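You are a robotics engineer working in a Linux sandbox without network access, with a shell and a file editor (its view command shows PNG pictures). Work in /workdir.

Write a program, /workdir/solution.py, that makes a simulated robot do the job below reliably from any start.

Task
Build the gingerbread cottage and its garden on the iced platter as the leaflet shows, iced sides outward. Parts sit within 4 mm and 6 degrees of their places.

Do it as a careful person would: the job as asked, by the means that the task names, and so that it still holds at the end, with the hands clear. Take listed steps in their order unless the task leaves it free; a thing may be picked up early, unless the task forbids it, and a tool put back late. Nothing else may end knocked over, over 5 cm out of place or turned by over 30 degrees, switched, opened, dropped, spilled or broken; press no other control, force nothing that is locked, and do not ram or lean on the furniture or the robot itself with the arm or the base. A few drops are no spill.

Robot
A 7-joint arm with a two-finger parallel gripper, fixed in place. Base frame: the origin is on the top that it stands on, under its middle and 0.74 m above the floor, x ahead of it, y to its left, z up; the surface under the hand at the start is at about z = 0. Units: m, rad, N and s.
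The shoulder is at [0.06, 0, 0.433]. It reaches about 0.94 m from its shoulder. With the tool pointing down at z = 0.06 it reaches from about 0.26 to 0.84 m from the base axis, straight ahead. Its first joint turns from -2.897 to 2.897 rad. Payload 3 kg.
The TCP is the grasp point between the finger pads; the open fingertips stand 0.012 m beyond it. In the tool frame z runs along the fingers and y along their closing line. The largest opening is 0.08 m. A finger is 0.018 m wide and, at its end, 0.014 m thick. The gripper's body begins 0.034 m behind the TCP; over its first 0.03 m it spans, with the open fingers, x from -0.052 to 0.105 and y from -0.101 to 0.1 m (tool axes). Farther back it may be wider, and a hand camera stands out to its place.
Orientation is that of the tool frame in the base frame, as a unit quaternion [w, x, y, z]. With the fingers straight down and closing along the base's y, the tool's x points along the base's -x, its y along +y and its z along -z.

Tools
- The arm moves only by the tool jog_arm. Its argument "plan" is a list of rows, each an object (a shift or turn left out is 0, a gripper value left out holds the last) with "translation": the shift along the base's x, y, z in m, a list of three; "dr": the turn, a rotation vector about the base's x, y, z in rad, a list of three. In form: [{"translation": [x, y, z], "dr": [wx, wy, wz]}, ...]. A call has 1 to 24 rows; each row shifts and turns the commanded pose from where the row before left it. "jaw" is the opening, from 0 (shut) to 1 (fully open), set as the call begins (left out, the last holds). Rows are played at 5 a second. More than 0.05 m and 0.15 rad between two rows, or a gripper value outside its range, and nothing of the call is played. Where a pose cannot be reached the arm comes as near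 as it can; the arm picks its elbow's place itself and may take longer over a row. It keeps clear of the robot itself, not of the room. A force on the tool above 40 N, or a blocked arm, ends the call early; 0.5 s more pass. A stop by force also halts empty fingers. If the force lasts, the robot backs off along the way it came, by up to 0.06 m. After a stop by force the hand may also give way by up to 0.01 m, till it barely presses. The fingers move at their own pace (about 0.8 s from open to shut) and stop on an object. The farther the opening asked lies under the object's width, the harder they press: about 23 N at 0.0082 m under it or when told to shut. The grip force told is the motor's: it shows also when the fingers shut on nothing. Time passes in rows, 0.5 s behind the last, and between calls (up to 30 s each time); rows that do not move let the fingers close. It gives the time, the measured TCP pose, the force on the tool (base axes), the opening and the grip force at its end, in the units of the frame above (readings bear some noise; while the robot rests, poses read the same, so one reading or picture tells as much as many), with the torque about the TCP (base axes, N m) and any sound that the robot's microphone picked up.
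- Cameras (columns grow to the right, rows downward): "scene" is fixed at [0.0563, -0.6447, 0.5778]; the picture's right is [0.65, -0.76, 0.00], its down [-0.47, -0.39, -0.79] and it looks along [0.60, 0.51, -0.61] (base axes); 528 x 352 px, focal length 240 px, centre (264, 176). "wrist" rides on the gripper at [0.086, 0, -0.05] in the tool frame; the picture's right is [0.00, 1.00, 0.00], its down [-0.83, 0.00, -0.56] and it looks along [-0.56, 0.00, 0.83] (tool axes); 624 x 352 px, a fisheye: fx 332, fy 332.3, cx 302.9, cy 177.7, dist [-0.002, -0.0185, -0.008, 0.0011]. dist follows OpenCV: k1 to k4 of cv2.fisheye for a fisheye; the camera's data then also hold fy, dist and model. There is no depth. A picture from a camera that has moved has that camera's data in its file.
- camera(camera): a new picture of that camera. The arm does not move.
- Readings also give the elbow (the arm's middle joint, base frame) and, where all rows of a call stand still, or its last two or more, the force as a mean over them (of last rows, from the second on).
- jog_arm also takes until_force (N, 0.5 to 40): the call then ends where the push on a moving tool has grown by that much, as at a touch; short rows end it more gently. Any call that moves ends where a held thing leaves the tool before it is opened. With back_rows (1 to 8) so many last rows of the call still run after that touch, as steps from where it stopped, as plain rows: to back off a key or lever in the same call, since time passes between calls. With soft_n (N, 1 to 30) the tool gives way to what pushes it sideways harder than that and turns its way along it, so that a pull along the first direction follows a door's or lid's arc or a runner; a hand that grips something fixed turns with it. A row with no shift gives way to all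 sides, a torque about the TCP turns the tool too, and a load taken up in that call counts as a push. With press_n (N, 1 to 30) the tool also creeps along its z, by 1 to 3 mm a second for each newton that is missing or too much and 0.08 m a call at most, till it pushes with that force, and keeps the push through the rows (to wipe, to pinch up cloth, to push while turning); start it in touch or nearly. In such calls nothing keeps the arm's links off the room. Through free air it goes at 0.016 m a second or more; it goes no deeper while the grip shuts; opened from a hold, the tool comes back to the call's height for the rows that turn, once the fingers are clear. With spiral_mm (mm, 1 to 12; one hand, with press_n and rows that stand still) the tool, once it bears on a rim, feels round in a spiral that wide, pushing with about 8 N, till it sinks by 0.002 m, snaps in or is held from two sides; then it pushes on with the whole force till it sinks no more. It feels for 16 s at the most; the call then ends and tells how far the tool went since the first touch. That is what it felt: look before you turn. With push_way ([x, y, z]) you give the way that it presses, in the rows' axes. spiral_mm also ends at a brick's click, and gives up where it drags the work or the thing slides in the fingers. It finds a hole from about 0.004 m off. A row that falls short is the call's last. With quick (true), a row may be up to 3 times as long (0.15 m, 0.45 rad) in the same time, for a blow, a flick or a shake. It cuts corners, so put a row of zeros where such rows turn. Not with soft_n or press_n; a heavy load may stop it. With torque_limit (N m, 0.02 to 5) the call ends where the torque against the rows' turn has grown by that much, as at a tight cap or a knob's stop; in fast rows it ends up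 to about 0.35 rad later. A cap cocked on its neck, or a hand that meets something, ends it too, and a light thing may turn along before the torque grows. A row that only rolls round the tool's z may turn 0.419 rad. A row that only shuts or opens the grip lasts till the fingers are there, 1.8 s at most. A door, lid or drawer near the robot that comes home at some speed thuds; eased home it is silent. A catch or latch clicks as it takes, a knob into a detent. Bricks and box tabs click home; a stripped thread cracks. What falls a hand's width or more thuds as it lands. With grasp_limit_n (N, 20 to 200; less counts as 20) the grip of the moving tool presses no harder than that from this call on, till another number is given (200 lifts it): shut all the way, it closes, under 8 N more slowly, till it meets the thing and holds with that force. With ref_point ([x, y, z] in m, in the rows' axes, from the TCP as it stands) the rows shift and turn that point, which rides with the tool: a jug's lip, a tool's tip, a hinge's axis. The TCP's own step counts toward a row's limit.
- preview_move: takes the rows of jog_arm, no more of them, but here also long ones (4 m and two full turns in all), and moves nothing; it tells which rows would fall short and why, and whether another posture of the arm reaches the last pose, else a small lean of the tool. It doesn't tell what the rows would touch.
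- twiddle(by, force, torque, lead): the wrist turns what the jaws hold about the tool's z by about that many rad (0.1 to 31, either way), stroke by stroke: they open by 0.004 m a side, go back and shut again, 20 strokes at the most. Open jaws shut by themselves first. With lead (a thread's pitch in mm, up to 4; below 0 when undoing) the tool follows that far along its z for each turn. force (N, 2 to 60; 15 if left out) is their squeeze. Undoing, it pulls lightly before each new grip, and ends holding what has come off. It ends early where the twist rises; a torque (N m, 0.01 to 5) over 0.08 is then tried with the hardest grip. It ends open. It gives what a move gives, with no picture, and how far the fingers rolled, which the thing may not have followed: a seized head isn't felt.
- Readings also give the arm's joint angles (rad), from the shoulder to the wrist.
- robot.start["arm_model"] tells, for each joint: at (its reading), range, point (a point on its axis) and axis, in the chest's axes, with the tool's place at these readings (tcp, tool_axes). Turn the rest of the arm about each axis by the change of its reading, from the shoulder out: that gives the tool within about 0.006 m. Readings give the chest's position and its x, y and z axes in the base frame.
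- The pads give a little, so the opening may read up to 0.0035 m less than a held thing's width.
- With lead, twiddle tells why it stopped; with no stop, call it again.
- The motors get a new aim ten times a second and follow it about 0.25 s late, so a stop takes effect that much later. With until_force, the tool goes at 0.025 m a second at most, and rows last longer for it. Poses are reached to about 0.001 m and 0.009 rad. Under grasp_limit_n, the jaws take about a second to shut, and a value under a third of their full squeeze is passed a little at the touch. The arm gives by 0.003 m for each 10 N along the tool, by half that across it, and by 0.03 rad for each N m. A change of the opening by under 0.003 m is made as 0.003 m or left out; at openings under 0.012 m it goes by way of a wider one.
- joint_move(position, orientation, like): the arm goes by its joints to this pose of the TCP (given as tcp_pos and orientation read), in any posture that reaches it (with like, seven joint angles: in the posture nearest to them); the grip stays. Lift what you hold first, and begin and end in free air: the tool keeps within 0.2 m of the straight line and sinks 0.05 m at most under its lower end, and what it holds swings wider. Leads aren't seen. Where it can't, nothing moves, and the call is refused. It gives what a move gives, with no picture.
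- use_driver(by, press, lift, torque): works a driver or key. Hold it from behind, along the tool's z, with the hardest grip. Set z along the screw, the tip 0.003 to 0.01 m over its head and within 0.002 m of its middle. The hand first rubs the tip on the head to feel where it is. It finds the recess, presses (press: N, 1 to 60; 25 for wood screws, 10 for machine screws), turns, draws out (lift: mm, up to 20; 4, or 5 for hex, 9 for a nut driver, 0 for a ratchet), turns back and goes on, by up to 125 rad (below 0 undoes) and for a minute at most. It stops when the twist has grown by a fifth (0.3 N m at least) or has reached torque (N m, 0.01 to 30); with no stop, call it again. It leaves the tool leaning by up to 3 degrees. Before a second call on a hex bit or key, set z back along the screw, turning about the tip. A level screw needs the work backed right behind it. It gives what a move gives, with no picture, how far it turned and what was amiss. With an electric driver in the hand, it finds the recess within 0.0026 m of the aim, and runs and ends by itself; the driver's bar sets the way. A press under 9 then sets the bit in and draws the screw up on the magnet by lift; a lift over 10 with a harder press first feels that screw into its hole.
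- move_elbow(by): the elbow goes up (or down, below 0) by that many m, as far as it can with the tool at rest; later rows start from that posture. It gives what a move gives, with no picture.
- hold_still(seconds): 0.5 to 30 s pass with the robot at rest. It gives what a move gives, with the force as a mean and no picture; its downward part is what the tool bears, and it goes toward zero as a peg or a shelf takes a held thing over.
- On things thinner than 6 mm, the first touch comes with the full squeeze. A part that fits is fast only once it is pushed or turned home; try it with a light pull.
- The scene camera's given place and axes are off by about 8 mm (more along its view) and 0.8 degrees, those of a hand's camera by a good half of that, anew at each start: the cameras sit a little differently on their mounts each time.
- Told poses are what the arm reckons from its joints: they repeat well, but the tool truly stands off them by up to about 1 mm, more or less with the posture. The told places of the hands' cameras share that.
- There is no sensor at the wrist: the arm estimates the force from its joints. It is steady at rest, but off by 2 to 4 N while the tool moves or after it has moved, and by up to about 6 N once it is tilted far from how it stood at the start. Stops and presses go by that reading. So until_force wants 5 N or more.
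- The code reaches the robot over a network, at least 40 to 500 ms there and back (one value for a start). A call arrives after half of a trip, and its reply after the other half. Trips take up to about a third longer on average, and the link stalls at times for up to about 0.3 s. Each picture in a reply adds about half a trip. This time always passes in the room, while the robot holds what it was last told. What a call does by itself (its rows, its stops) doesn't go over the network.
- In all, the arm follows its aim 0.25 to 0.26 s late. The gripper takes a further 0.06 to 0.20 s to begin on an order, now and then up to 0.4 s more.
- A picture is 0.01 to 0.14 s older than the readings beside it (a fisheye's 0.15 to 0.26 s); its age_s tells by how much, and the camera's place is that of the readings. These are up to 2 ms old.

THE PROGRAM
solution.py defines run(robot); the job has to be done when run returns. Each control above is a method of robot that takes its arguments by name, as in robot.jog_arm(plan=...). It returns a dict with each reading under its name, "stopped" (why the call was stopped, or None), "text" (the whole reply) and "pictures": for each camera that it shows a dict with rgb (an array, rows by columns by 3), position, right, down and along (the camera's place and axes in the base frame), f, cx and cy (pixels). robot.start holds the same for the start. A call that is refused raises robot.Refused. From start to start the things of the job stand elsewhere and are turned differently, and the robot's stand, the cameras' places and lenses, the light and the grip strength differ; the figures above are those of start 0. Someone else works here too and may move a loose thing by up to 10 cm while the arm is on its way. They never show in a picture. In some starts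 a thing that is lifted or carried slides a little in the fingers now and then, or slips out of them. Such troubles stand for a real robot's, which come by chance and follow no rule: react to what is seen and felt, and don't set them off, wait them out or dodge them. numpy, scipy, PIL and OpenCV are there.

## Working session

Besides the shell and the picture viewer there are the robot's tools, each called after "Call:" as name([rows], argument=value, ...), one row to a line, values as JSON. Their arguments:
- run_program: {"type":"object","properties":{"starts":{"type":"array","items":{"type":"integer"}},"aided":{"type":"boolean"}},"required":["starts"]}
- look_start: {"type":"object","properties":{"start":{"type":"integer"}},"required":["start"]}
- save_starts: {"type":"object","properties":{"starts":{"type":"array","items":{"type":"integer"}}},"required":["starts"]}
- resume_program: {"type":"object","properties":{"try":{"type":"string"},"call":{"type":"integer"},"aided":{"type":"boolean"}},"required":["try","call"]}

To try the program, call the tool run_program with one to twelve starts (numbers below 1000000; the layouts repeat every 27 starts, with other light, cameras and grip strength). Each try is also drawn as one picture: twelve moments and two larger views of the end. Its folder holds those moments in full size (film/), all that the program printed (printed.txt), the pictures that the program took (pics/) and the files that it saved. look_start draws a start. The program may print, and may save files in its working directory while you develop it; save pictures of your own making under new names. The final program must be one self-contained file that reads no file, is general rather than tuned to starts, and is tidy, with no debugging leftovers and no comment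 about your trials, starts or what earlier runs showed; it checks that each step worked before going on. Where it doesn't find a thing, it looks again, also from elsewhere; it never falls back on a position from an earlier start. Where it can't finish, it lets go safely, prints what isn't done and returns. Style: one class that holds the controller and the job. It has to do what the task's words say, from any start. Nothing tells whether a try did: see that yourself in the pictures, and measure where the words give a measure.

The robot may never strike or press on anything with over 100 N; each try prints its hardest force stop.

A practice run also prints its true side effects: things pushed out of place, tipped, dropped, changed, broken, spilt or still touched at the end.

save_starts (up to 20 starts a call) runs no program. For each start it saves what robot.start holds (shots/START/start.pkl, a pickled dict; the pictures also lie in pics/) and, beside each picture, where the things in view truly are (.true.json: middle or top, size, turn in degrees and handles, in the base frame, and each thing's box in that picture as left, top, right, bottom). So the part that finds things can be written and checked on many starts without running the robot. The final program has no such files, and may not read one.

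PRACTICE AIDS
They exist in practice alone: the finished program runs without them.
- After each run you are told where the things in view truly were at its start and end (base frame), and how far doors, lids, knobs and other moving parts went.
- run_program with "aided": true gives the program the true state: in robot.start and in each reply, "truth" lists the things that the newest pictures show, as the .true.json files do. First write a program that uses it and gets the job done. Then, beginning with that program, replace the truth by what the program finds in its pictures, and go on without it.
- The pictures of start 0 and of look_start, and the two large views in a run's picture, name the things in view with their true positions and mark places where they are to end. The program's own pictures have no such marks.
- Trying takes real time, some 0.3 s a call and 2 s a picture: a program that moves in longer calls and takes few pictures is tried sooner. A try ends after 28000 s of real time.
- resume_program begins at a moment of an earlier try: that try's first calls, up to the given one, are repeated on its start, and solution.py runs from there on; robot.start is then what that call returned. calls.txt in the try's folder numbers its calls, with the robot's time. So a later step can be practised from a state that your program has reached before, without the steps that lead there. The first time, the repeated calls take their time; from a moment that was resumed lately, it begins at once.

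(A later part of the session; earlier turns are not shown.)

```bash
cd /workdir; cat src/a_head.py src/b_cam.py
```

```text
"""Builds the gingerbread cottage and its garden on the iced platter.

Lengths are in mm, poses are 4 x 4 matrices in the base frame.  Every part is a union of
convex solids; the same model serves to find it in the hand camera's pictures, to keep the
hand clear of it and to check where it sits.  A part's frame has its origin in the middle of
its foot, x out of its iced face, y along its foot and z up.  The platter's frame has its
origin on the table under its middle, x toward the garden front and y along its long side.
"""
from collections import Counter
from contextlib import suppress
from functools import lru_cache
from itertools import chain, combinations, islice, product

import cv2
import numpy as np
from scipy import ndimage
from scipy.optimize import least_squares
from scipy.spatial import ConvexHull
from scipy.spatial.transform import Rotation

inv = np.linalg.inv
norm = np.linalg.norm
FACE, UP = np.array([1.0, 0.0, 0.0]), np.array([0.0, 0.0, 1.0])


class Record:
    """A bundle of named values."""

    def __init__(self, **values):
        self.__dict__.update(values)


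def frame(x=0, y=0, z=0, yaw=0, pitch=0, roll=0):
    pose = np.eye(4)
    pose[:3, :3] = Rotation.from_euler("ZYX", [yaw, pitch, roll], degrees=True).as_matrix()
    pose[:3, 3] = x, y, z
    return pose


def carry_points(pose, points):
    return np.asarray(points) @ pose[:3, :3].T + pose[:3, 3]


def shifted(pose, shift):
    return frame(*shift) @ pose


def twist(step, about=(0, 0, 0)):
    """The motion by step (a shift and a rotation vector) about a point."""
    pose = np.eye(4)
    pose[:3, :3] = cv2.Rodrigues(np.array(step[3:], float))[0]
    pose[:3, 3] = step[:3] + np.asarray(about) - pose[:3, :3] @ about
    return pose


def turn_between(start, end):
    return Rotation.from_matrix(end[:3, :3] @ start[:3, :3].T).as_rotvec()


def motion(start, end):
    return np.r_[(end - start)[:3, 3], turn_between(start, end)]


def gap(first, second, at=(0, 0, 0)):
    """Distance (mm, at a point of the body) and angle (degrees) between two poses."""
    return (norm(carry_points(first, at) - carry_points(second, at)),
            np.degrees(norm(turn_between(first, second))))


def unit(vectors):
    return vectors / np.maximum(norm(vectors, axis=-1, keepdims=True), 1e-9)


# ---------------------------------------------------------------- shapes

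DOUGH, ICING, GREEN, YELLOW, PINK, WOOD, WALNUT, BOARD, OTHER, PALE = range(10)


def solid(corners, colour, step=2.5):
    """A convex solid: its planes, and points along its edges with the two faces that meet there."""
    hull = ConvexHull(corners)
    edges = []
    for i, neighbours in enumerate(hull.neighbors):
        for k, j in enumerate(neighbours):
            first, second = hull.equations[i, :3], hull.equations[j, :3]
            if i < j and first @ second < 0.9999:
                a, b = hull.points[np.delete(hull.simplices[i], k)]
                count = int(np.ceil(norm(b - a) / step))
                edges += [(a + (b - a) * (n + 0.5) / count, unit(b - a), first, second) for n in range(count)]
    centre = (hull.min_bound + hull.max_bound) / 2
    return Record(planes=np.unique(hull.equations.round(5), axis=0), edges=np.array(edges), colour=colour,
                  corners=hull.points[hull.vertices], low=hull.min_bound, high=hull.max_bound,
                  centre=centre, radius=norm(hull.points - centre, axis=1).max())


def box(xs, ys, zs, colour, step=4):
    return solid(list(product(xs, ys, zs)), colour, step)


def slab(outline, colour=DOUGH, half=4.0, bevel=0.8):
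    """A convex piece of a plate with bevelled edges, from its outline in (y, z)."""
    outline = np.array(outline, float)
    outline = outline[ConvexHull(outline).vertices]
    along = unit(np.roll(outline, -1, 0) - outline)
    after = along[:, ::-1] * [-1, 1]
    before = np.roll(after, 1, 0)
    inset = outline + bevel * (before + after) / (1 + (before * after).sum(1, keepdims=True))
    return solid([(side * x, y, z) for side in (-1, 1) for x, ring in ((half - bevel, outline), (half, inset))
                  for y, z in ring], colour)


def turned(profile, colour, at=(0, 0, 0), sides=16):
    """A solid of revolution about z, from (radius, z) pairs."""
    angles = np.arange(sides) * 2 * np.pi / sides
    return solid([(r * np.cos(a) + at[0], r * np.sin(a) + at[1], z + at[2]) for r, z in profile for a in angles], colour)


def mirrored(*outlines):
    return [slab([(side * y, z) for y, z in outline]) for outline in outlines for side in (-1, 1)]


def rectangle(y0, y1, z0, z1):
    return [(y0, z0), (y1, z0), (y1, z1), (y0, z1)]


def depth_inside(solids, points):
    """How deep points lie in a union of solids (below zero: about how far outside)."""
    return np.max([-(points @ s.planes[:, :3].T + s.planes[:, 3]).max(-1) for s in solids], axis=0)


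def shape(solids):
    edges = np.concatenate([s.edges for s in solids])
    colours = np.concatenate([np.full(len(s.edges), s.colour) for s in solids])
    corners = np.concatenate([s.corners for s in solids])
    low, high = corners.min(0), corners.max(0)
    cloud = np.r_[corners, edges[:, 0]]
    cloud = cloud[np.unique(np.round(cloud / 2), axis=0, return_index=True)[1]]
    return Record(solids=solids, edges=edges, colours=colours, corners=corners, cloud=cloud, low=low, high=high,
                  centre=(low + high) / 2, radius=norm(high - low) / 2)


def clearance(movers, obstacles, enough):
    """The least distance between two lists of bodies, up to enough."""
    for mover, obstacle in product(movers, obstacles):
        apart = norm(centre_of(mover) - centre_of(obstacle)) - mover.shape.radius - obstacle.shape.radius
        for one, other in ((mover, obstacle), (obstacle, mover)) if apart < enough else ():
            points = carry_points(inv(other.pose) @ one.pose, one.shape.cloud)
            points = points[((points > other.shape.low - enough) & (points < other.shape.high + enough)).all(1)]
            if len(points):
                low, high = points.min(0) - max(enough, 0), points.max(0) + max(enough, 0)
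                near = [s for s in other.shape.solids if (s.high > low).all() and (s.low < high).all()]
                enough = min(enough, -depth_inside(near, points).max()) if near else enough
    return enough


def centre_of(body):
    return carry_points(body.pose, body.shape.centre)


def gable(door):
    middle = [slab([(-35.3, 45), (35.3, 45), (35.3, 82.7), (0, 118), (-35.3, 82.7)])]
    sides = mirrored([(44.7, 0), (62, 0), (62, 56), (44.7, 73.3)], [(60, 51), (70.3, 61.3), (65, 66.6), (54.7, 56.3)])
    if door:
        return shape(middle + sides + mirrored(rectangle(13, 62, 0, 32), rectangle(13, 35.3, 0, 60),
                                               [(13, 34), (20, 34), (20, 50), (2, 50), (2, 45)]))
    return shape(middle + sides + [slab(rectangle(-62, 62, 0, 32)), slab(rectangle(-35.3, 35.3, 0, 60))])


def wall():
    return shape([slab(rectangle(-58, 58, 34, 66)), slab(rectangle(-33.3, 33.3, 0, 66))] + mirrored(rectangle(42.7, 58, 0, 66)))


def tree(forked):
    crown = [(28 * np.cos(a), 60 + 28 * np.sin(a)) for a in np.radians(np.linspace(-80.3, 80.3, 13))]
    sides = mirrored(crown[:-1] + [(7, 87), (4.7, 85)], rectangle(4.7, 12, 0, 45), [(4.7, 0), (22, 0), (22, 10), (12, 20), (4.7, 20)])
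    bridge = rectangle(-12, 12, 0, 43) if forked else [(-12, 45), (12, 45), (12, 84), (4.7, 87.6), (-4.7, 87.6), (-12, 84)]
    return shape(sides + [slab(bridge)])


def fence():
    pickets = [slab([(y - 7.5, 0), (y + 7.5, 0), (y + 7.5, 29.5), (y, 38.5), (y - 7.5, 29.5)]) for y in (-22.5, -7.5, 7.5, 22.5)]
    return shape(pickets + [slab(rectangle(-30, 30, 0, 29.5))])


HEAD = 55.0  # from a lollipop's tip to the middle of its head
RIM, PLAY = 12.0, 0.7  # how high its hole holds it, and how much wider that is than its stick


def lollipop(colour):
    head = [(13 * np.sin(a), HEAD + 13 * np.cos(a)) for a in np.radians(np.arange(0, 360, 45))]
    return shape([slab(head, colour, half=3.3), turned([(1.3, 0), (2.5, 3), (2.5, 45)], ICING)])


def candy_stick():
    angles = np.radians(np.arange(0, 360, 15))
    return shape([solid([(6 * np.sin(a), y, 6 + 6 * np.cos(a)) for y in (-60, 60) for a in angles], ICING)])


def rails(half):
    return shape([solid([(side * x, y, z) for y in (-half, half) for x, z in ((4.7, 0), (4.7, 10), (12.7, 10), (12.7, 0))],
                        WOOD) for side in (-1, 1)])


SOCKETS = [(-63, -45, 66.2), (13, -45, 66.2), (-40, 100, 26.1), (73, -95, 34.2), (73, 5, 34.2)]
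GUMDROPS = [(60, 75), (40, 118)]
BOARD_TOP, PLATTER_TOP = 12.0, 24.0
BEADS = np.array([(x + dx, y + end * (half - dy), 26.8) for x, y, half in SOCKETS for end in (-1, 1)
                  for dx, dy in [(side * 8.1, 6.5 + 4.3 * k) for side in (-1, 1) for k in range(3)]
                  + [(5.1 * k, 0) for k in (-1, 0, 1)]])


def platter():
    bead = [(3.65 * np.cos(a), 5.6 * np.sin(a)) for a in np.radians([-30, 0, 25, 50, 75])]
    return shape([box((-95, 95), (-140, 140), (BOARD_TOP, PLATTER_TOP), WALNUT)]
                 + [turned(bead, ICING, at, 10) for at in BEADS]
                 + [turned([(11, 24), (11, 38)], GREEN, (x, y, 0), 24) for x, y in GUMDROPS])


FINGERTIP = 12.0  # how far the fingers reach beyond the TCP


@lru_cache(maxsize=None)
def fingers(opening):
    return shape([solid([(x * wide, side * (opening / 2 + y), z) for x in (-1, 1)
                         for wide, thick, z in ((9, 14, FINGERTIP), (11, 24, -34)) for y in (0, thick)], OTHER)
                  for side in (-1, 1)])


PALM = shape([box(xs, (-half, half), zs, OTHER, 8) for xs, half, zs in (
    ((-26, 26), 101, (-64, -34)), ((-33, 33), 101, (-110, -64)), ((-52, 105), 13, (-64, -34)),
    ((60, 105), 35, (-90, -34)), ((-55, 70), 50, (-270, -64)))])
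ARM_LINK = shape([turned([(40, -55), (70, -20), (70, 20), (40, 55)], OTHER, sides=6)])
LEAFLET_ROOM = shape([solid([(x, y, z) for y in (-300, 350) for x, z in ((-150, 0), (-284, 268), (-420, 268), (-420, 0))],
                            OTHER, 15)])


# ---------------------------------------------------------------- pictures

def make_view(picture, mount):
    """A hand camera picture with its lens and its pose, corrected by the camera's mounting error."""
    u, _, v = np.linalg.svd(np.array([picture["right"], picture["down"], picture["along"]]).T)
    told = frame(*np.array(picture["position"]) * 1000)
    told[:3, :3] = u @ v
    return Record(told=told, pose=told @ mount, rgb=np.asarray(picture["rgb"]),
                  focal=np.array([picture["f"], picture.get("fy", picture["f"])]),
                  middle=np.array([picture["cx"], picture["cy"]]), lens=np.r_[np.array(picture["dist"])[::-1], 1])


def project(view, points):
    local = (points - view.pose[:3, 3]) @ view.pose[:3, :3]
    radius = np.maximum(np.hypot(local[..., 0], local[..., 1]), 1e-9)
    angle = np.minimum(np.arctan2(radius, local[..., 2]), 1.45)
    return local[..., :2] * (angle * np.polyval(view.lens, angle * angle) / radius)[..., None] * view.focal + view.middle


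def rays_of(view, pixels):
    flat = (pixels - view.middle) / view.focal
    angle = bent = norm(flat, axis=-1)
    for _ in range(6):
        angle = bent / np.polyval(view.lens, np.minimum(angle, 1.45) ** 2)
    return np.concatenate([unit(flat) * np.sin(angle)[..., None], np.cos(angle)[..., None]], -1) @ view.pose[:3, :3].T


def in_picture(view, pixels, border=3):
    return ((pixels > border) & (pixels < np.array(view.rgb.shape[1::-1]) - 1 - border)).all(-1)


def read(image, pixels):
    return ndimage.map_coordinates(image, [pixels[..., 1], pixels[..., 0]], float, order=1, mode="nearest")


def cast(eye, rays, bodies):
    """Distance to, body index of and colour of what each ray meets first."""
    depth, owner, colour = np.full(len(rays), np.inf), np.full(len(rays), -1), np.full(len(rays), OTHER)

    def passing(origin, directions, ball):
        toward = ball.centre - origin
        return np.flatnonzero(directions @ toward > np.sqrt(toward @ toward - ball.radius ** 2)
                              if norm(toward) > ball.radius else np.ones(len(directions), bool))

    for index, body in enumerate(bodies):
        origin, local = carry_points(inv(body.pose), eye), rays @ body.pose[:3, :3]
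        near = passing(origin, local, body.shape)
        local = local[near]
        for piece in body.shape.solids if len(near) else []:
            some = passing(origin, local, piece)
            if len(some):
                rate = local[some] @ piece.planes[:, :3].T
                reach = -(piece.planes[:, :3] @ origin + piece.planes[:, 3]) / np.where(rate == 0, 1e-12, rate)
                enter, leave = np.where(rate < 0, reach, 0).max(1), np.where(rate >= 0, reach, np.inf).min(1)
                hit = (enter < leave) & (enter < depth[near[some]])
                which = near[some[hit]]
                depth[which], owner[which], colour[which] = enter[hit], index, piece.colour
    return depth, owner, colour


def render(view, bodies, step=2):
    """What the model expects at every step-th pixel."""
    rows, columns = view.rgb.shape[:2]
    pixels = np.stack(np.meshgrid(np.arange(0, columns, step), np.arange(0, rows, step)), -1)
    layers = cast(view.pose[:3, 3], rays_of(view, pixels.reshape(-1, 2)), bodies)
    return [layer.reshape(pixels.shape[:2]) for layer in layers]


def ramp(value, low, high):
    return np.clip((value - low) / (high - low), 0, 1)


def classify(view, board_colour):
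    """Adds to a view how much each pixel looks like each colour of the kit, judged against the board.

    BOARD and PALE tell dough and icing from the board by hue alone, which also holds in the shade;
    WALNUT tells dough from the dark platter by brightness too, which also holds where it gleams.
    """
    view.tone = (cv2.GaussianBlur(np.float32(view.rgb), (0, 0), 0.7) + 2) / np.float32(board_colour + 2)
    red, blue = (np.log(view.tone[..., k] / view.tone[..., 1]) for k in (0, 2))
    green = ramp(-red, 0.02, 0.2) * ramp(-blue, 0.1, 0.35)
    foliage = np.minimum(cv2.dilate(green, np.ones((7, 7))), ramp(-blue, 0.15, 0.35))
    view.like = {BOARD: np.maximum(ramp(red, 0.08, 0.33), foliage), PALE: ramp(red + blue, 0.05, 0.22), GREEN: green,
                 DOUGH: np.maximum(ramp(red, 0.46, 0.58) * ramp(-blue, 0.18, 0.38), foliage),
                 ICING: ramp(-red, -0.45, -0.3) * ramp(np.log(view.tone[..., 2]), -0.5, 0.7),
                 YELLOW: ramp(-blue, 0.5, 0.85) * ramp(-red, -0.56, -0.46) * ramp(red, 0.1, 0.25),
                 PINK: ramp(red, 0.45, 0.65) * ramp(blue, 0.12, 0.3)}
    view.like[WALNUT] = view.like[DOUGH] / 2 + 1.4 * ramp(np.log(view.tone[..., 0]), -1.6, 0.6)
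    return view


def outline_of(view, body, bodies):
    """The body's silhouette points that stand out against what lies behind them."""
    eye = view.pose[:3, 3]
    edges = body.shape.edges @ body.pose[:3, :3].T
    sight = edges[:, 0] + body.pose[:3, 3] - eye
    keep = ((edges[:, 2] * sight).sum(1) * (edges[:, 3] * sight).sum(1) < 0) & (body.shape.colours < WOOD)
    edges, sight, colours = edges[keep], sight[keep], body.shape.colours[keep]
    normal = np.cross(edges[:, 1], unit(sight))
    keep = (norm(normal, axis=1) > 0.25) & in_picture(view, project(view, eye + sight))
    edges, sight, colours, normal = edges[keep], sight[keep], colours[keep], unit(normal[keep])
    normal *= np.sign((normal * (edges[:, 2] + edges[:, 3])).sum(1))[:, None]
    distance = norm(sight, axis=1)
    aside = normal * distance[:, None] / view.focal[0]
    depth, _, colour = cast(eye, unit(np.r_[sight - 0.3 * aside, sight + 2 * aside]), bodies)
    depth, behind = depth.reshape(2, -1), colour.reshape(2, -1)[1]
    keep = (depth[0] > distance - 10) & (depth[1] > distance - 0.5) & (behind != colours)
    colours = np.select([(colours == DOUGH) & np.isin(behind, (BOARD, WALNUT)), (colours == ICING) & (behind == BOARD)], [behind, PALE], colours)
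    return eye + sight[keep], normal[keep], edges[keep, 1], colours[keep]


def match_outline(view, body, bodies, reach):
    """Looks for the silhouette in the picture, up to reach pixels across it."""
    points, normal, tangent, colours = outline_of(view, body, bodies)
    pixels = project(view, points)
    across = unit(project(view, points + 0.1 * tangent) - pixels)[:, ::-1] * [1, -1]
    scale = ((project(view, points + 0.1 * normal) - pixels) * across).sum(1) / 0.1
    across, scale = across * np.sign(scale)[:, None], abs(scale)
    steps = np.arange(-reach - 2, reach + 2.01, 0.5)
    lines = pixels[:, None] + steps[:, None] * across[:, None]
    like = np.zeros(lines.shape[:2])
    for colour in np.unique(colours):
        like[colours == colour] = read(view.like[colour], lines[colours == colour])
    tone = np.stack([read(view.tone[..., k], lines) for k in range(3)], -1)
    drop = np.clip(like[:, :-6] - like[:, 6:], 0, 1)
    sharp = norm(tone[:, 2:-4] - tone[:, 4:-2], axis=-1) * np.minimum(drop, 0.4)
    steps = steps[3:-3]
    best = np.clip((drop * np.sqrt(sharp) * np.exp(-0.5 * (steps / reach) ** 2)).argmax(1), 2, len(steps) - 3)
    rows = np.arange(len(best))
    best = np.clip(best - 2 + sharp[rows[:, None], best[:, None] + np.arange(-2, 3)].argmax(1), 1, len(steps) - 2)
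    a, b, c = (sharp[rows, best + k] for k in (-1, 0, 1))
    offset = steps[best] + np.clip(0.25 * (a - c) / np.minimum(a - 2 * b + c, -1e-9), -0.5, 0.5)
    found = (drop[rows, best] > 0.25) & (b >= a) & (b >= c)
    return Record(points=points[found], normal=normal[found], scale=scale[found], offset=offset[found],
                  expected=len(points), all=pixels)


def hand_in(view):
    return Record(shape=view.fingers, pose=view.pose @ view.to_tool)


def fit(views, free, scenery, reaches=(6, 4, 3, 2), drift=(1.0, 0.002)):
    """Moves the free bodies till their silhouettes lie on the pictures' edges.

    free lists (body, slack): the body may give by about slack (mm and rad along its own axes).
    Each view may give by drift, as the arm's told pose is a little off.  Notes in each body how
    many of its silhouette points should show, and how many and what share of them then lie on an edge.
    """
    first_view = 6 * len(free)
    slack = np.concatenate([give for _, give in free] + [np.repeat(drift, 3)] * len(views))
    total = np.zeros(len(slack))
    for reach in reaches:
        rows, offsets = [], []
        for k, view in enumerate(views):
            bodies = scenery + [body for body, _ in free] + [hand_in(view)]
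            for i, (body, _) in enumerate(free):
                seen = match_outline(view, body, bodies, reach)
                pull = seen.normal * seen.scale[:, None]

                def moving(axes, about):
                    return np.c_[pull @ axes, np.cross(seen.points - about, pull) @ axes]

                row = np.zeros((len(pull), len(slack)))
                row[:, 6 * i:6 * i + 6] = moving(body.pose[:3, :3], centre_of(body))
                row[:, first_view + 6 * k:first_view + 6 * k + 6] = -moving(view.pose[:3, :3], view.pose[:3, 3])
                rows.append(row)
                offsets.append(seen.offset)
        rows, offsets = np.concatenate(rows) * slack, np.concatenate(offsets)
        step = np.zeros(len(slack))
        for spread in np.geomspace(reach, max(0.6, reach / 5), 8):
            weighted = rows.T / (1 + ((offsets - rows @ step) / spread) ** 2) ** 2 / 2
            step = np.linalg.solve(weighted @ rows + np.eye(len(slack)), weighted @ offsets - total)
        total += step
        step = (step * slack).reshape(-1, 6)
        for (body, _), move in zip(free, step):
            body.pose = body.pose @ twist(move, body.shape.centre)
        for view, move in zip(views, step[len(free):]):
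            view.pose = view.pose @ twist(move)
    for body, _ in free:
        seen = [match_outline(view, body, scenery + [b for b, _ in free] + [hand_in(view)], 3) for view in views]
        body.matched, body.expected = sum((abs(s.offset) < np.maximum(1.2, 0.6 * s.scale)).sum() for s in seen), sum(s.expected for s in seen)
        body.share = body.matched / max(1, body.expected)
```

```bash
cd /workdir; cat src/c_kit.py src/c_search.py
```

```text
# ---------------------------------------------------------------- the kit and the leaflet's steps

def grip(at, along, closing, width, cost=0.0):
    """A way to hold a part: the tool's pose in the part's frame, the width between the pads, and how poor a way it is."""
    pose = frame(*at)
    pose[:3, :3] = np.array([np.cross(closing, along), closing, along]).T
    return Record(pose=pose, width=width, by_faces=abs(closing[0]) > 0.9, cost=cost)


def in_plane(degrees):
    """The direction in a part's plane that leans so far from straight down."""
    return np.array([0, np.sin(np.radians(degrees)), -np.cos(np.radians(degrees))])


def kind(body_shape, spots, count=1, thick=8, colour=DOUGH, two_faced=True, rack=None, rolls=(0,)):
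    """A kind of part.  spots are the (y, z, lean of the fingers) at which its faces are best taken;
    rolls are the turns in its own plane at which it stands in a rack."""
    grips = [grip((0, mirror * y, z), in_plane(mirror * lean), (side, 0, 0), thick)
             for y, z, lean in spots for mirror in ((1, -1) if y or lean else (1,)) for side in (1, -1)]
    return Record(shape=body_shape, grips=grips, count=count, thick=thick, colour=colour, two_faced=two_faced, rack=rack, rolls=rolls)


GABLE_SPOTS = [(0, 92, 0), (0, 98, 20), (-10, 90, 40), (-25, 70, 65)]
TREE_SPOTS = [(-16, 64, 0), (-16, 72, 0), (-16, 72, 15), (-16, 72, 30), (-16, 68, 50)]
LOLLIPOP_SPOTS = [(0, 57, lean) for lean in (0, 15, 25, 35, 50)]
LONG_RACK, SHORT_RACK = rails(56), rails(26)
HOLDER = shape([turned([(10, 0), (10, 16)], WOOD)])
KINDS = {
    "door gable": kind(gable(True), GABLE_SPOTS, two_faced=False, rack=LONG_RACK, rolls=(0, 97.7, -97.7, 141.7, -141.7)),
    "heart gable": kind(gable(False), GABLE_SPOTS, two_faced=False, rack=LONG_RACK, rolls=(0, 97.7, -97.7, 141.7, -141.7)),
    "wall": kind(wall(), [(0, 45, 0), (0, 58.5, 0), (0, 60, 0), (0, 60, 20), (-50, 55, 45), (-50, 50, 65)],
                 2, two_faced=False, rack=LONG_RACK, rolls=(0, 90, -90, 180)),
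    "roof": kind(shape([slab(rectangle(-60, 60, 0, 81))]),
                 [(0, 58, 0), (0, 66, 0), (0, 73, 0), (0, 73, 20), (-59, 55, 42), (-59, 55, 55), (-59, 45, 70)],
                 2, two_faced=False, rack=LONG_RACK, rolls=(0, 90, -90, 180)),
    "candy stick": kind(candy_stick(), [(0, 13.5, 0), (0, 14.5, 15), (0, 15.5, 30)], thick=12, colour=ICING),
    "forked tree": kind(tree(True), TREE_SPOTS, rack=SHORT_RACK, rolls=(0, 95.7, -95.7)),
    "arched tree": kind(tree(False), TREE_SPOTS, rack=SHORT_RACK, rolls=(0, 95.7, -95.7)),
    "fence": kind(fence(), [(0, 25, 0), (-8, 30, 15), (-22, 33, 28), (-20, 29, 40), (-20, 27, 50), (-20, 27, 60)],
                  2, rack=SHORT_RACK, rolls=(0, 90, -90, 180)),
    "yellow lollipop": kind(lollipop(YELLOW), LOLLIPOP_SPOTS, thick=6.6, colour=YELLOW, rack=HOLDER),
    "pink lollipop": kind(lollipop(PINK), LOLLIPOP_SPOTS, thick=6.6, colour=PINK, rack=HOLDER),
}
LOOK_ALIKES = [{"door gable", "heart gable"}, {"forked tree", "arched tree"}]


def face_grips(sort, toward, outline):
    """Grips on a part's two faces, with the fingers pointing that way in its plane."""
    across = np.cross(FACE, toward)
    ahead, aside = outline @ toward, outline @ across
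    pad = np.array([a * toward + b * across for a, b in product((2, 6, 10), (-5, 0, 5))])
    for offset, bite in product(sort.shape.centre @ across + np.arange(-55, 56, 11), (20, 9, -1.5, -4)):
        line = ahead[abs(aside - offset) < 5]
        at = (line.min(initial=999) + bite) * toward + offset * across
        if (depth_inside(sort.shape.solids, at + pad) > 0).mean() > 0.6:
            cost = 1 + norm(at - sort.shape.centre) / 80 + (20 - bite) / 30
            yield from (grip(at, toward, side * FACE, sort.thick, cost) for side in (1, -1))


def rim_grips(sort, toward, outline):
    """Grips across a part's rim where the pads meet it squarely, with the fingers leaning that way from over a face."""
    across = np.cross(FACE, toward)
    ahead, aside, last = outline @ toward, outline @ across, -np.inf
    for offset in np.arange(ahead.min() + 5, ahead.max() - 5):
        strip, middle = (aside[abs(ahead - offset) < half] for half in (9.7, 2))
        if offset > last + 5 and np.ptp(strip) < min(72, np.ptp(middle) + 1):
            at, last = offset * toward + (strip.min() + strip.max()) / 2 * across, offset
            flat = min(np.ptp(aside[abs(ahead - offset - step) < 2]) for step in (-5, 5)) / np.ptp(strip)
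            cost = 3 + norm(at - sort.shape.centre) / 40 + 2 * (1 - flat) + (np.ptp(strip) < 8)
            for lean, out, depth in product(np.radians((0, 20, 35, 45, 55)), (FACE, -FACE), (3.2, 1.6)):
                along, forward = toward * np.sin(lean) - out * np.cos(lean), toward * np.cos(lean) + out * np.sin(lean)
                tip = at - depth * out + 9 * forward * (lean > 0)
                yield from (grip(tip - FINGERTIP * along, along, side * across, np.ptp(strip), cost + (depth < 2)) for side in (1, -1))


@lru_cache(maxsize=None)
def grips_of(name):
    """Every way to hold a kind of part, the best ones first."""
    sort = KINDS[name]
    outline = np.r_[sort.shape.corners, sort.shape.edges[:, 0]]
    makers = (face_grips,) if name == "candy stick" else (face_grips, rim_grips)
    grips = [hold for make, lean in product(makers, range(0, 360, 15)) for hold in make(sort, in_plane(lean), outline)
             if depth_inside(PALM.solids, carry_points(inv(hold.pose), sort.shape.cloud[::5])).max() < -3]
    return sort.grips + sorted(grips, key=lambda hold: hold.cost)


def rolled_upright(stick):
    """The pose of a round stick, rolled about its length till its z points up."""
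    pose, across = np.eye(4), unit(np.cross(stick.pose[:3, 1], UP))
    pose[:3] = np.array([across, stick.pose[:3, 1], np.cross(across, stick.pose[:3, 1]), centre_of(stick)]).T
    return pose @ frame(*-stick.shape.centre)


def place(name, pose, depth, way=UP, above=(0, 0, 0)):
    """Where a part belongs.  It comes in against way, is guided for the last depth mm,
    and first lands by above (in its own axes) off its place."""
    return Record(name=name, pose=pose, depth=depth, way=np.array(way), above=np.array(above), holds={})


def roof_place(side):
    pose = frame(-25, -45 + side * 60.8, 86.8, yaw=90 * side, pitch=-45)
    return place("roof", pose, 10, pose[:3, 0], (0, 0, 3))


LEAFLET = [
    place("door gable", frame(13, -45, PLATTER_TOP), 9),
    place("heart gable", frame(-63, -45, PLATTER_TOP, yaw=180), 9),
    place("wall", frame(-25, -5, PLATTER_TOP, yaw=90), 83),
    place("wall", frame(-25, -85, PLATTER_TOP, yaw=-90), 83),
    roof_place(-1),
    roof_place(1),
    place("candy stick", frame(-25, -45, 144, yaw=90), 8),
    place("forked tree", frame(-40, 100, PLATTER_TOP), 9),
    place("arched tree", frame(-40, 100, PLATTER_TOP, yaw=90), 88),
    place("fence", frame(73, 5, PLATTER_TOP), 9),
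    place("fence", frame(73, -95, PLATTER_TOP), 9),
    place("yellow lollipop", frame(*GUMDROPS[0], PLATTER_TOP), 14),
    place("pink lollipop", frame(*GUMDROPS[1], PLATTER_TOP), 14),
]


# ---------------------------------------------------------------- searching

def spot_platter(view):
    """The platter's rough pose from the pattern of its icing beads, and how well that fits."""
    cell, count, half = 4.0, 150, 42
    white = np.float32(view.rgb.min(-1)) + 2
    white = ramp(cv2.GaussianBlur(white, (0, 0), 1) / cv2.GaussianBlur(white, (0, 0), 10), 1.2, 2).astype(np.float32)
    steps = np.arange(-count, count + 1) * cell
    xs, ys = np.meshgrid(steps + view.pose[0, 3], steps + view.pose[1, 3], indexing="ij")
    pixels = project(view, np.stack([xs, ys, np.full_like(xs, 29)], -1))
    top_view = cv2.GaussianBlur((read(white, pixels) * in_picture(view, pixels)).astype(np.float32), (0, 0), 1)
    best = (-1, None)
    for yaw in range(0, 360, 2):
        pattern = np.zeros((2 * half + 1, 2 * half + 1), np.float32)
        np.add.at(pattern, tuple((np.round(carry_points(frame(yaw=yaw), BEADS)[:, :2] / cell).astype(int) + half).T), 1)
        pattern = cv2.GaussianBlur(pattern, (0, 0), 1.2)
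        score = cv2.matchTemplate(top_view, pattern, cv2.TM_CCOEFF_NORMED)
        score *= cv2.matchTemplate(top_view, pattern, cv2.TM_CCORR) > 0.1 * pattern.sum()
        i, j = np.unravel_index(score.argmax(), score.shape)
        if score[i, j] > best[0]:
            best = (score[i, j], frame(xs[i + half, j + half], ys[i + half, j + half], 0, yaw))
    return best


def board_colour_in(view, platter_pose):
    beside = [(x, y, BOARD_TOP) for x in range(-80, 81, 10) for y in (-160, 160)] + [(115, y, BOARD_TOP) for y in range(-130, 131, 10)]
    pixels = project(view, carry_points(platter_pose, beside))
    return np.array([np.median(read(view.rgb[..., k], pixels[in_picture(view, pixels)])) for k in range(3)])


def colour_masks(view):
    """Which pixels may show a part of each colour."""
    red = np.log(view.tone[..., 0] / view.tone[..., 1])
    dough = view.like[DOUGH] > 0.3
    dough |= ndimage.binary_closing(dough, np.ones((9, 9))) & (view.like[BOARD] > 0.5)
    white = (view.like[PALE] > 0.4) & (view.tone[..., 2] > 0.6) & (red < 0.27)
    masks = {DOUGH: dough, ICING: white, YELLOW: view.like[YELLOW] > 0.3, PINK: view.like[PINK] > 0.3}
    return {colour: cv2.dilate(cv2.morphologyEx(mask.astype(np.uint8), cv2.MORPH_CLOSE, np.ones((5, 5))), np.ones((2, 2)))
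            for colour, mask in masks.items()}


def carve(views, known, leaflet, corner, size, cell=3.0):
    """For each colour, the cells of a box that look so from all sides and are not explained by known bodies."""
    counts = np.ceil(np.array(size) / cell).astype(int)
    points = carry_points(np.float32(corner), np.indices(counts, np.float32).reshape(3, -1).T * cell)
    colours = (DOUGH, ICING, YELLOW, PINK)
    misses, fresh = np.zeros((2, len(colours), len(points)), np.int8)
    for view in views:
        depth, owner, shown = render(view, known + [hand_in(view)])
        backed = (owner >= 0) & (render(view, [leaflet])[0] > depth)
        depth = ndimage.minimum_filter(depth, 3)
        masks = colour_masks(view)
        explained = [ndimage.binary_dilation(np.isin(shown, (colour, GREEN)) | ~backed, iterations=2) for colour in colours]
        for alive in np.array_split(np.flatnonzero((misses < 2).any(0)), 16):
            pixels = project(view, points[alive])
            alive, (us, vs) = alive[in_picture(view, pixels)], np.round(pixels[in_picture(view, pixels)]).astype(int).T
            seen = norm(points[alive] - view.pose[:3, 3], axis=1) < depth[vs // 2, us // 2] + 2
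            for k, colour in enumerate(colours):
                misses[k, alive] += seen & (masks[colour][vs, us] == 0)
                fresh[k, alive] += seen & (masks[colour][vs, us] > 0) & ~explained[k][vs // 2, us // 2]
    full = np.float32((misses == 0) & (fresh >= 2)) + np.float32((misses == 1) & (fresh >= 4)) / 2
    grids = [np.pad(grid.reshape(counts)[1:-2, 1:-2, 1:-2], (1, 2)) for grid in full]
    return Record(corner=corner, cell=cell, grids=dict(zip(colours, grids)))


@lru_cache(maxsize=None)
def probes(name):
    """Points in a part's middle plane: inside it, with their colours, and just outside its outline."""
    body = KINDS[name].shape
    step = 2 if len(body.solids) < 3 and KINDS[name].colour != DOUGH else 3
    points = np.array([(0, y, z) for y in np.arange(-78, 79, step) for z in np.arange(-9, 129, step)], float)
    depths = np.array([depth_inside([s], points) for s in body.solids])
    inside, outside = np.flatnonzero(depths.max(0) > 1.5), np.flatnonzero((depths.max(0) < -2.5) & (depths.max(0) > -7))
    outside = outside[points[outside, 2] > 10] if KINDS[name].rack else outside
    inside, outside = (np.random.default_rng(0).permutation(some)[:110] for some in (inside, outside))
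    return points[inside], np.array([s.colour for s in body.solids])[depths.argmax(0)[inside]], points[outside]


def seek(name, hull, upright, rng, tried=()):
    """The pose in which a part fills the carved cells best, other than the tried ones: a random search that narrows down."""
    inside, colours, outside = probes(name)
    main, centre = KINDS[name].colour, KINDS[name].shape.centre
    grids = {colour: ndimage.uniform_filter(hull.grids[colour], 2, origin=-1) for colour in np.unique(colours)}
    cells = np.argwhere(hull.grids[main] == 1) * hull.cell
    if not len(cells):
        return 0, None

    def filled(colour, points):
        index = (points / hull.cell).astype(int)
        return grids[colour][tuple(np.clip(index[..., k], 0, grids[colour].shape[k] - 1) for k in range(3))].mean(1)

    def rate(turns, places):
        at = lambda points: np.einsum("nij,pj->npi", turns, points - centre, optimize=True) + places[:, None]
        score = np.mean([filled(c, at(inside[colours == c])) for c in grids], axis=0) - filled(main, at(outside))
        for pose in (inv(hull.corner) @ pose for pose in tried):
            alike = (abs(turns[:, :, 0] @ pose[:3, 0]) > 0.95) & (turns[:, :, 2] @ pose[:3, 2] > 0.95)
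            score[alike & (norm(places - carry_points(pose, centre), axis=1) < 20)] = -1
        return score

    count, free = 20000, not upright
    angles = np.c_[rng.uniform(0, 360, count), rng.choice([0, 90, -90, 45, -45], count) + rng.normal(0, 15, count),
                   rng.choice([0, 0, 0, 45, -45, 90, -90, 180], count)]
    turns = Rotation.from_euler("ZYX", angles * (1, free, free), degrees=True)
    places = cells[rng.integers(len(cells), size=count)] - turns.apply(rng.choice(inside[colours == main], count) - centre)
    in_rack = upright and KINDS[name].rack is not None
    if in_rack:
        places[:, 2] = centre[2] + BOARD_TOP
    for spread in np.geomspace(6, 0.7, 12):
        scores = np.concatenate([rate(turns[i:i + 2000].as_matrix(), places[i:i + 2000]) for i in range(0, len(places), 2000)])
        order = np.argsort(-scores)
        distinct = order[np.sort(np.unique(np.round(places[order] / (4 * spread)), axis=0, return_index=True)[1])]
        parents = np.repeat(distinct[:50], 40)
        noise = rng.normal(0, spread, (len(parents), 6)) * [1, 1, not in_rack, free, free, 1]
        noise[::40] = 0
        turns = Rotation.from_rotvec(noise[:, 3:] / KINDS[name].shape.radius) * turns[parents]
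        places = places[parents] + noise[:, :3]
    pose = frame(*places[0])
    pose[:3, :3] = turns[0].as_matrix()
    return scores.max(), hull.corner @ pose @ frame(*-centre)


def erase(hull, body, margin):
    for grid in hull.grids.values():
        cells = np.argwhere(grid > 0)
        near = depth_inside(body.shape.solids, carry_points(inv(body.pose) @ hull.corner, cells * hull.cell)) > -margin
        grid[tuple(cells[near].T)] = 0


def iced_side(part, views, bodies):
    """+1 or -1: which face of a part shows the thin white lines."""
    inside = np.array(list(product([0], np.arange(-55, 56, 2.0), np.arange(14, 112, 2.0))))
    inside = inside[depth_inside(part.shape.solids, inside) > 3.5]
    samples = {1: [], -1: []}
    for view, side in product(views, samples):
        sight = carry_points(part.pose, inside + [4.5 * side, 0, 0]) - view.pose[:3, 3]
        pixels = project(view, view.pose[:3, 3] + sight)
        clear = cast(view.pose[:3, 3], unit(sight), bodies + [hand_in(view)])[0] > norm(sight, axis=1)
        clear &= in_picture(view, pixels) & (unit(sight) @ part.pose[:3, 0] * side < -0.2)
        blue = view.tone[..., 2]
        samples[side] += list(read(blue / cv2.morphologyEx(blue, cv2.MORPH_OPEN, np.ones((7, 7))), pixels[clear]) > 2.2)
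    white = {side: (np.sum(found) + 0.03 * 100) / (len(found) + 100) for side, found in samples.items()}
    return 1 if white[1] >= white[-1] else -1
```

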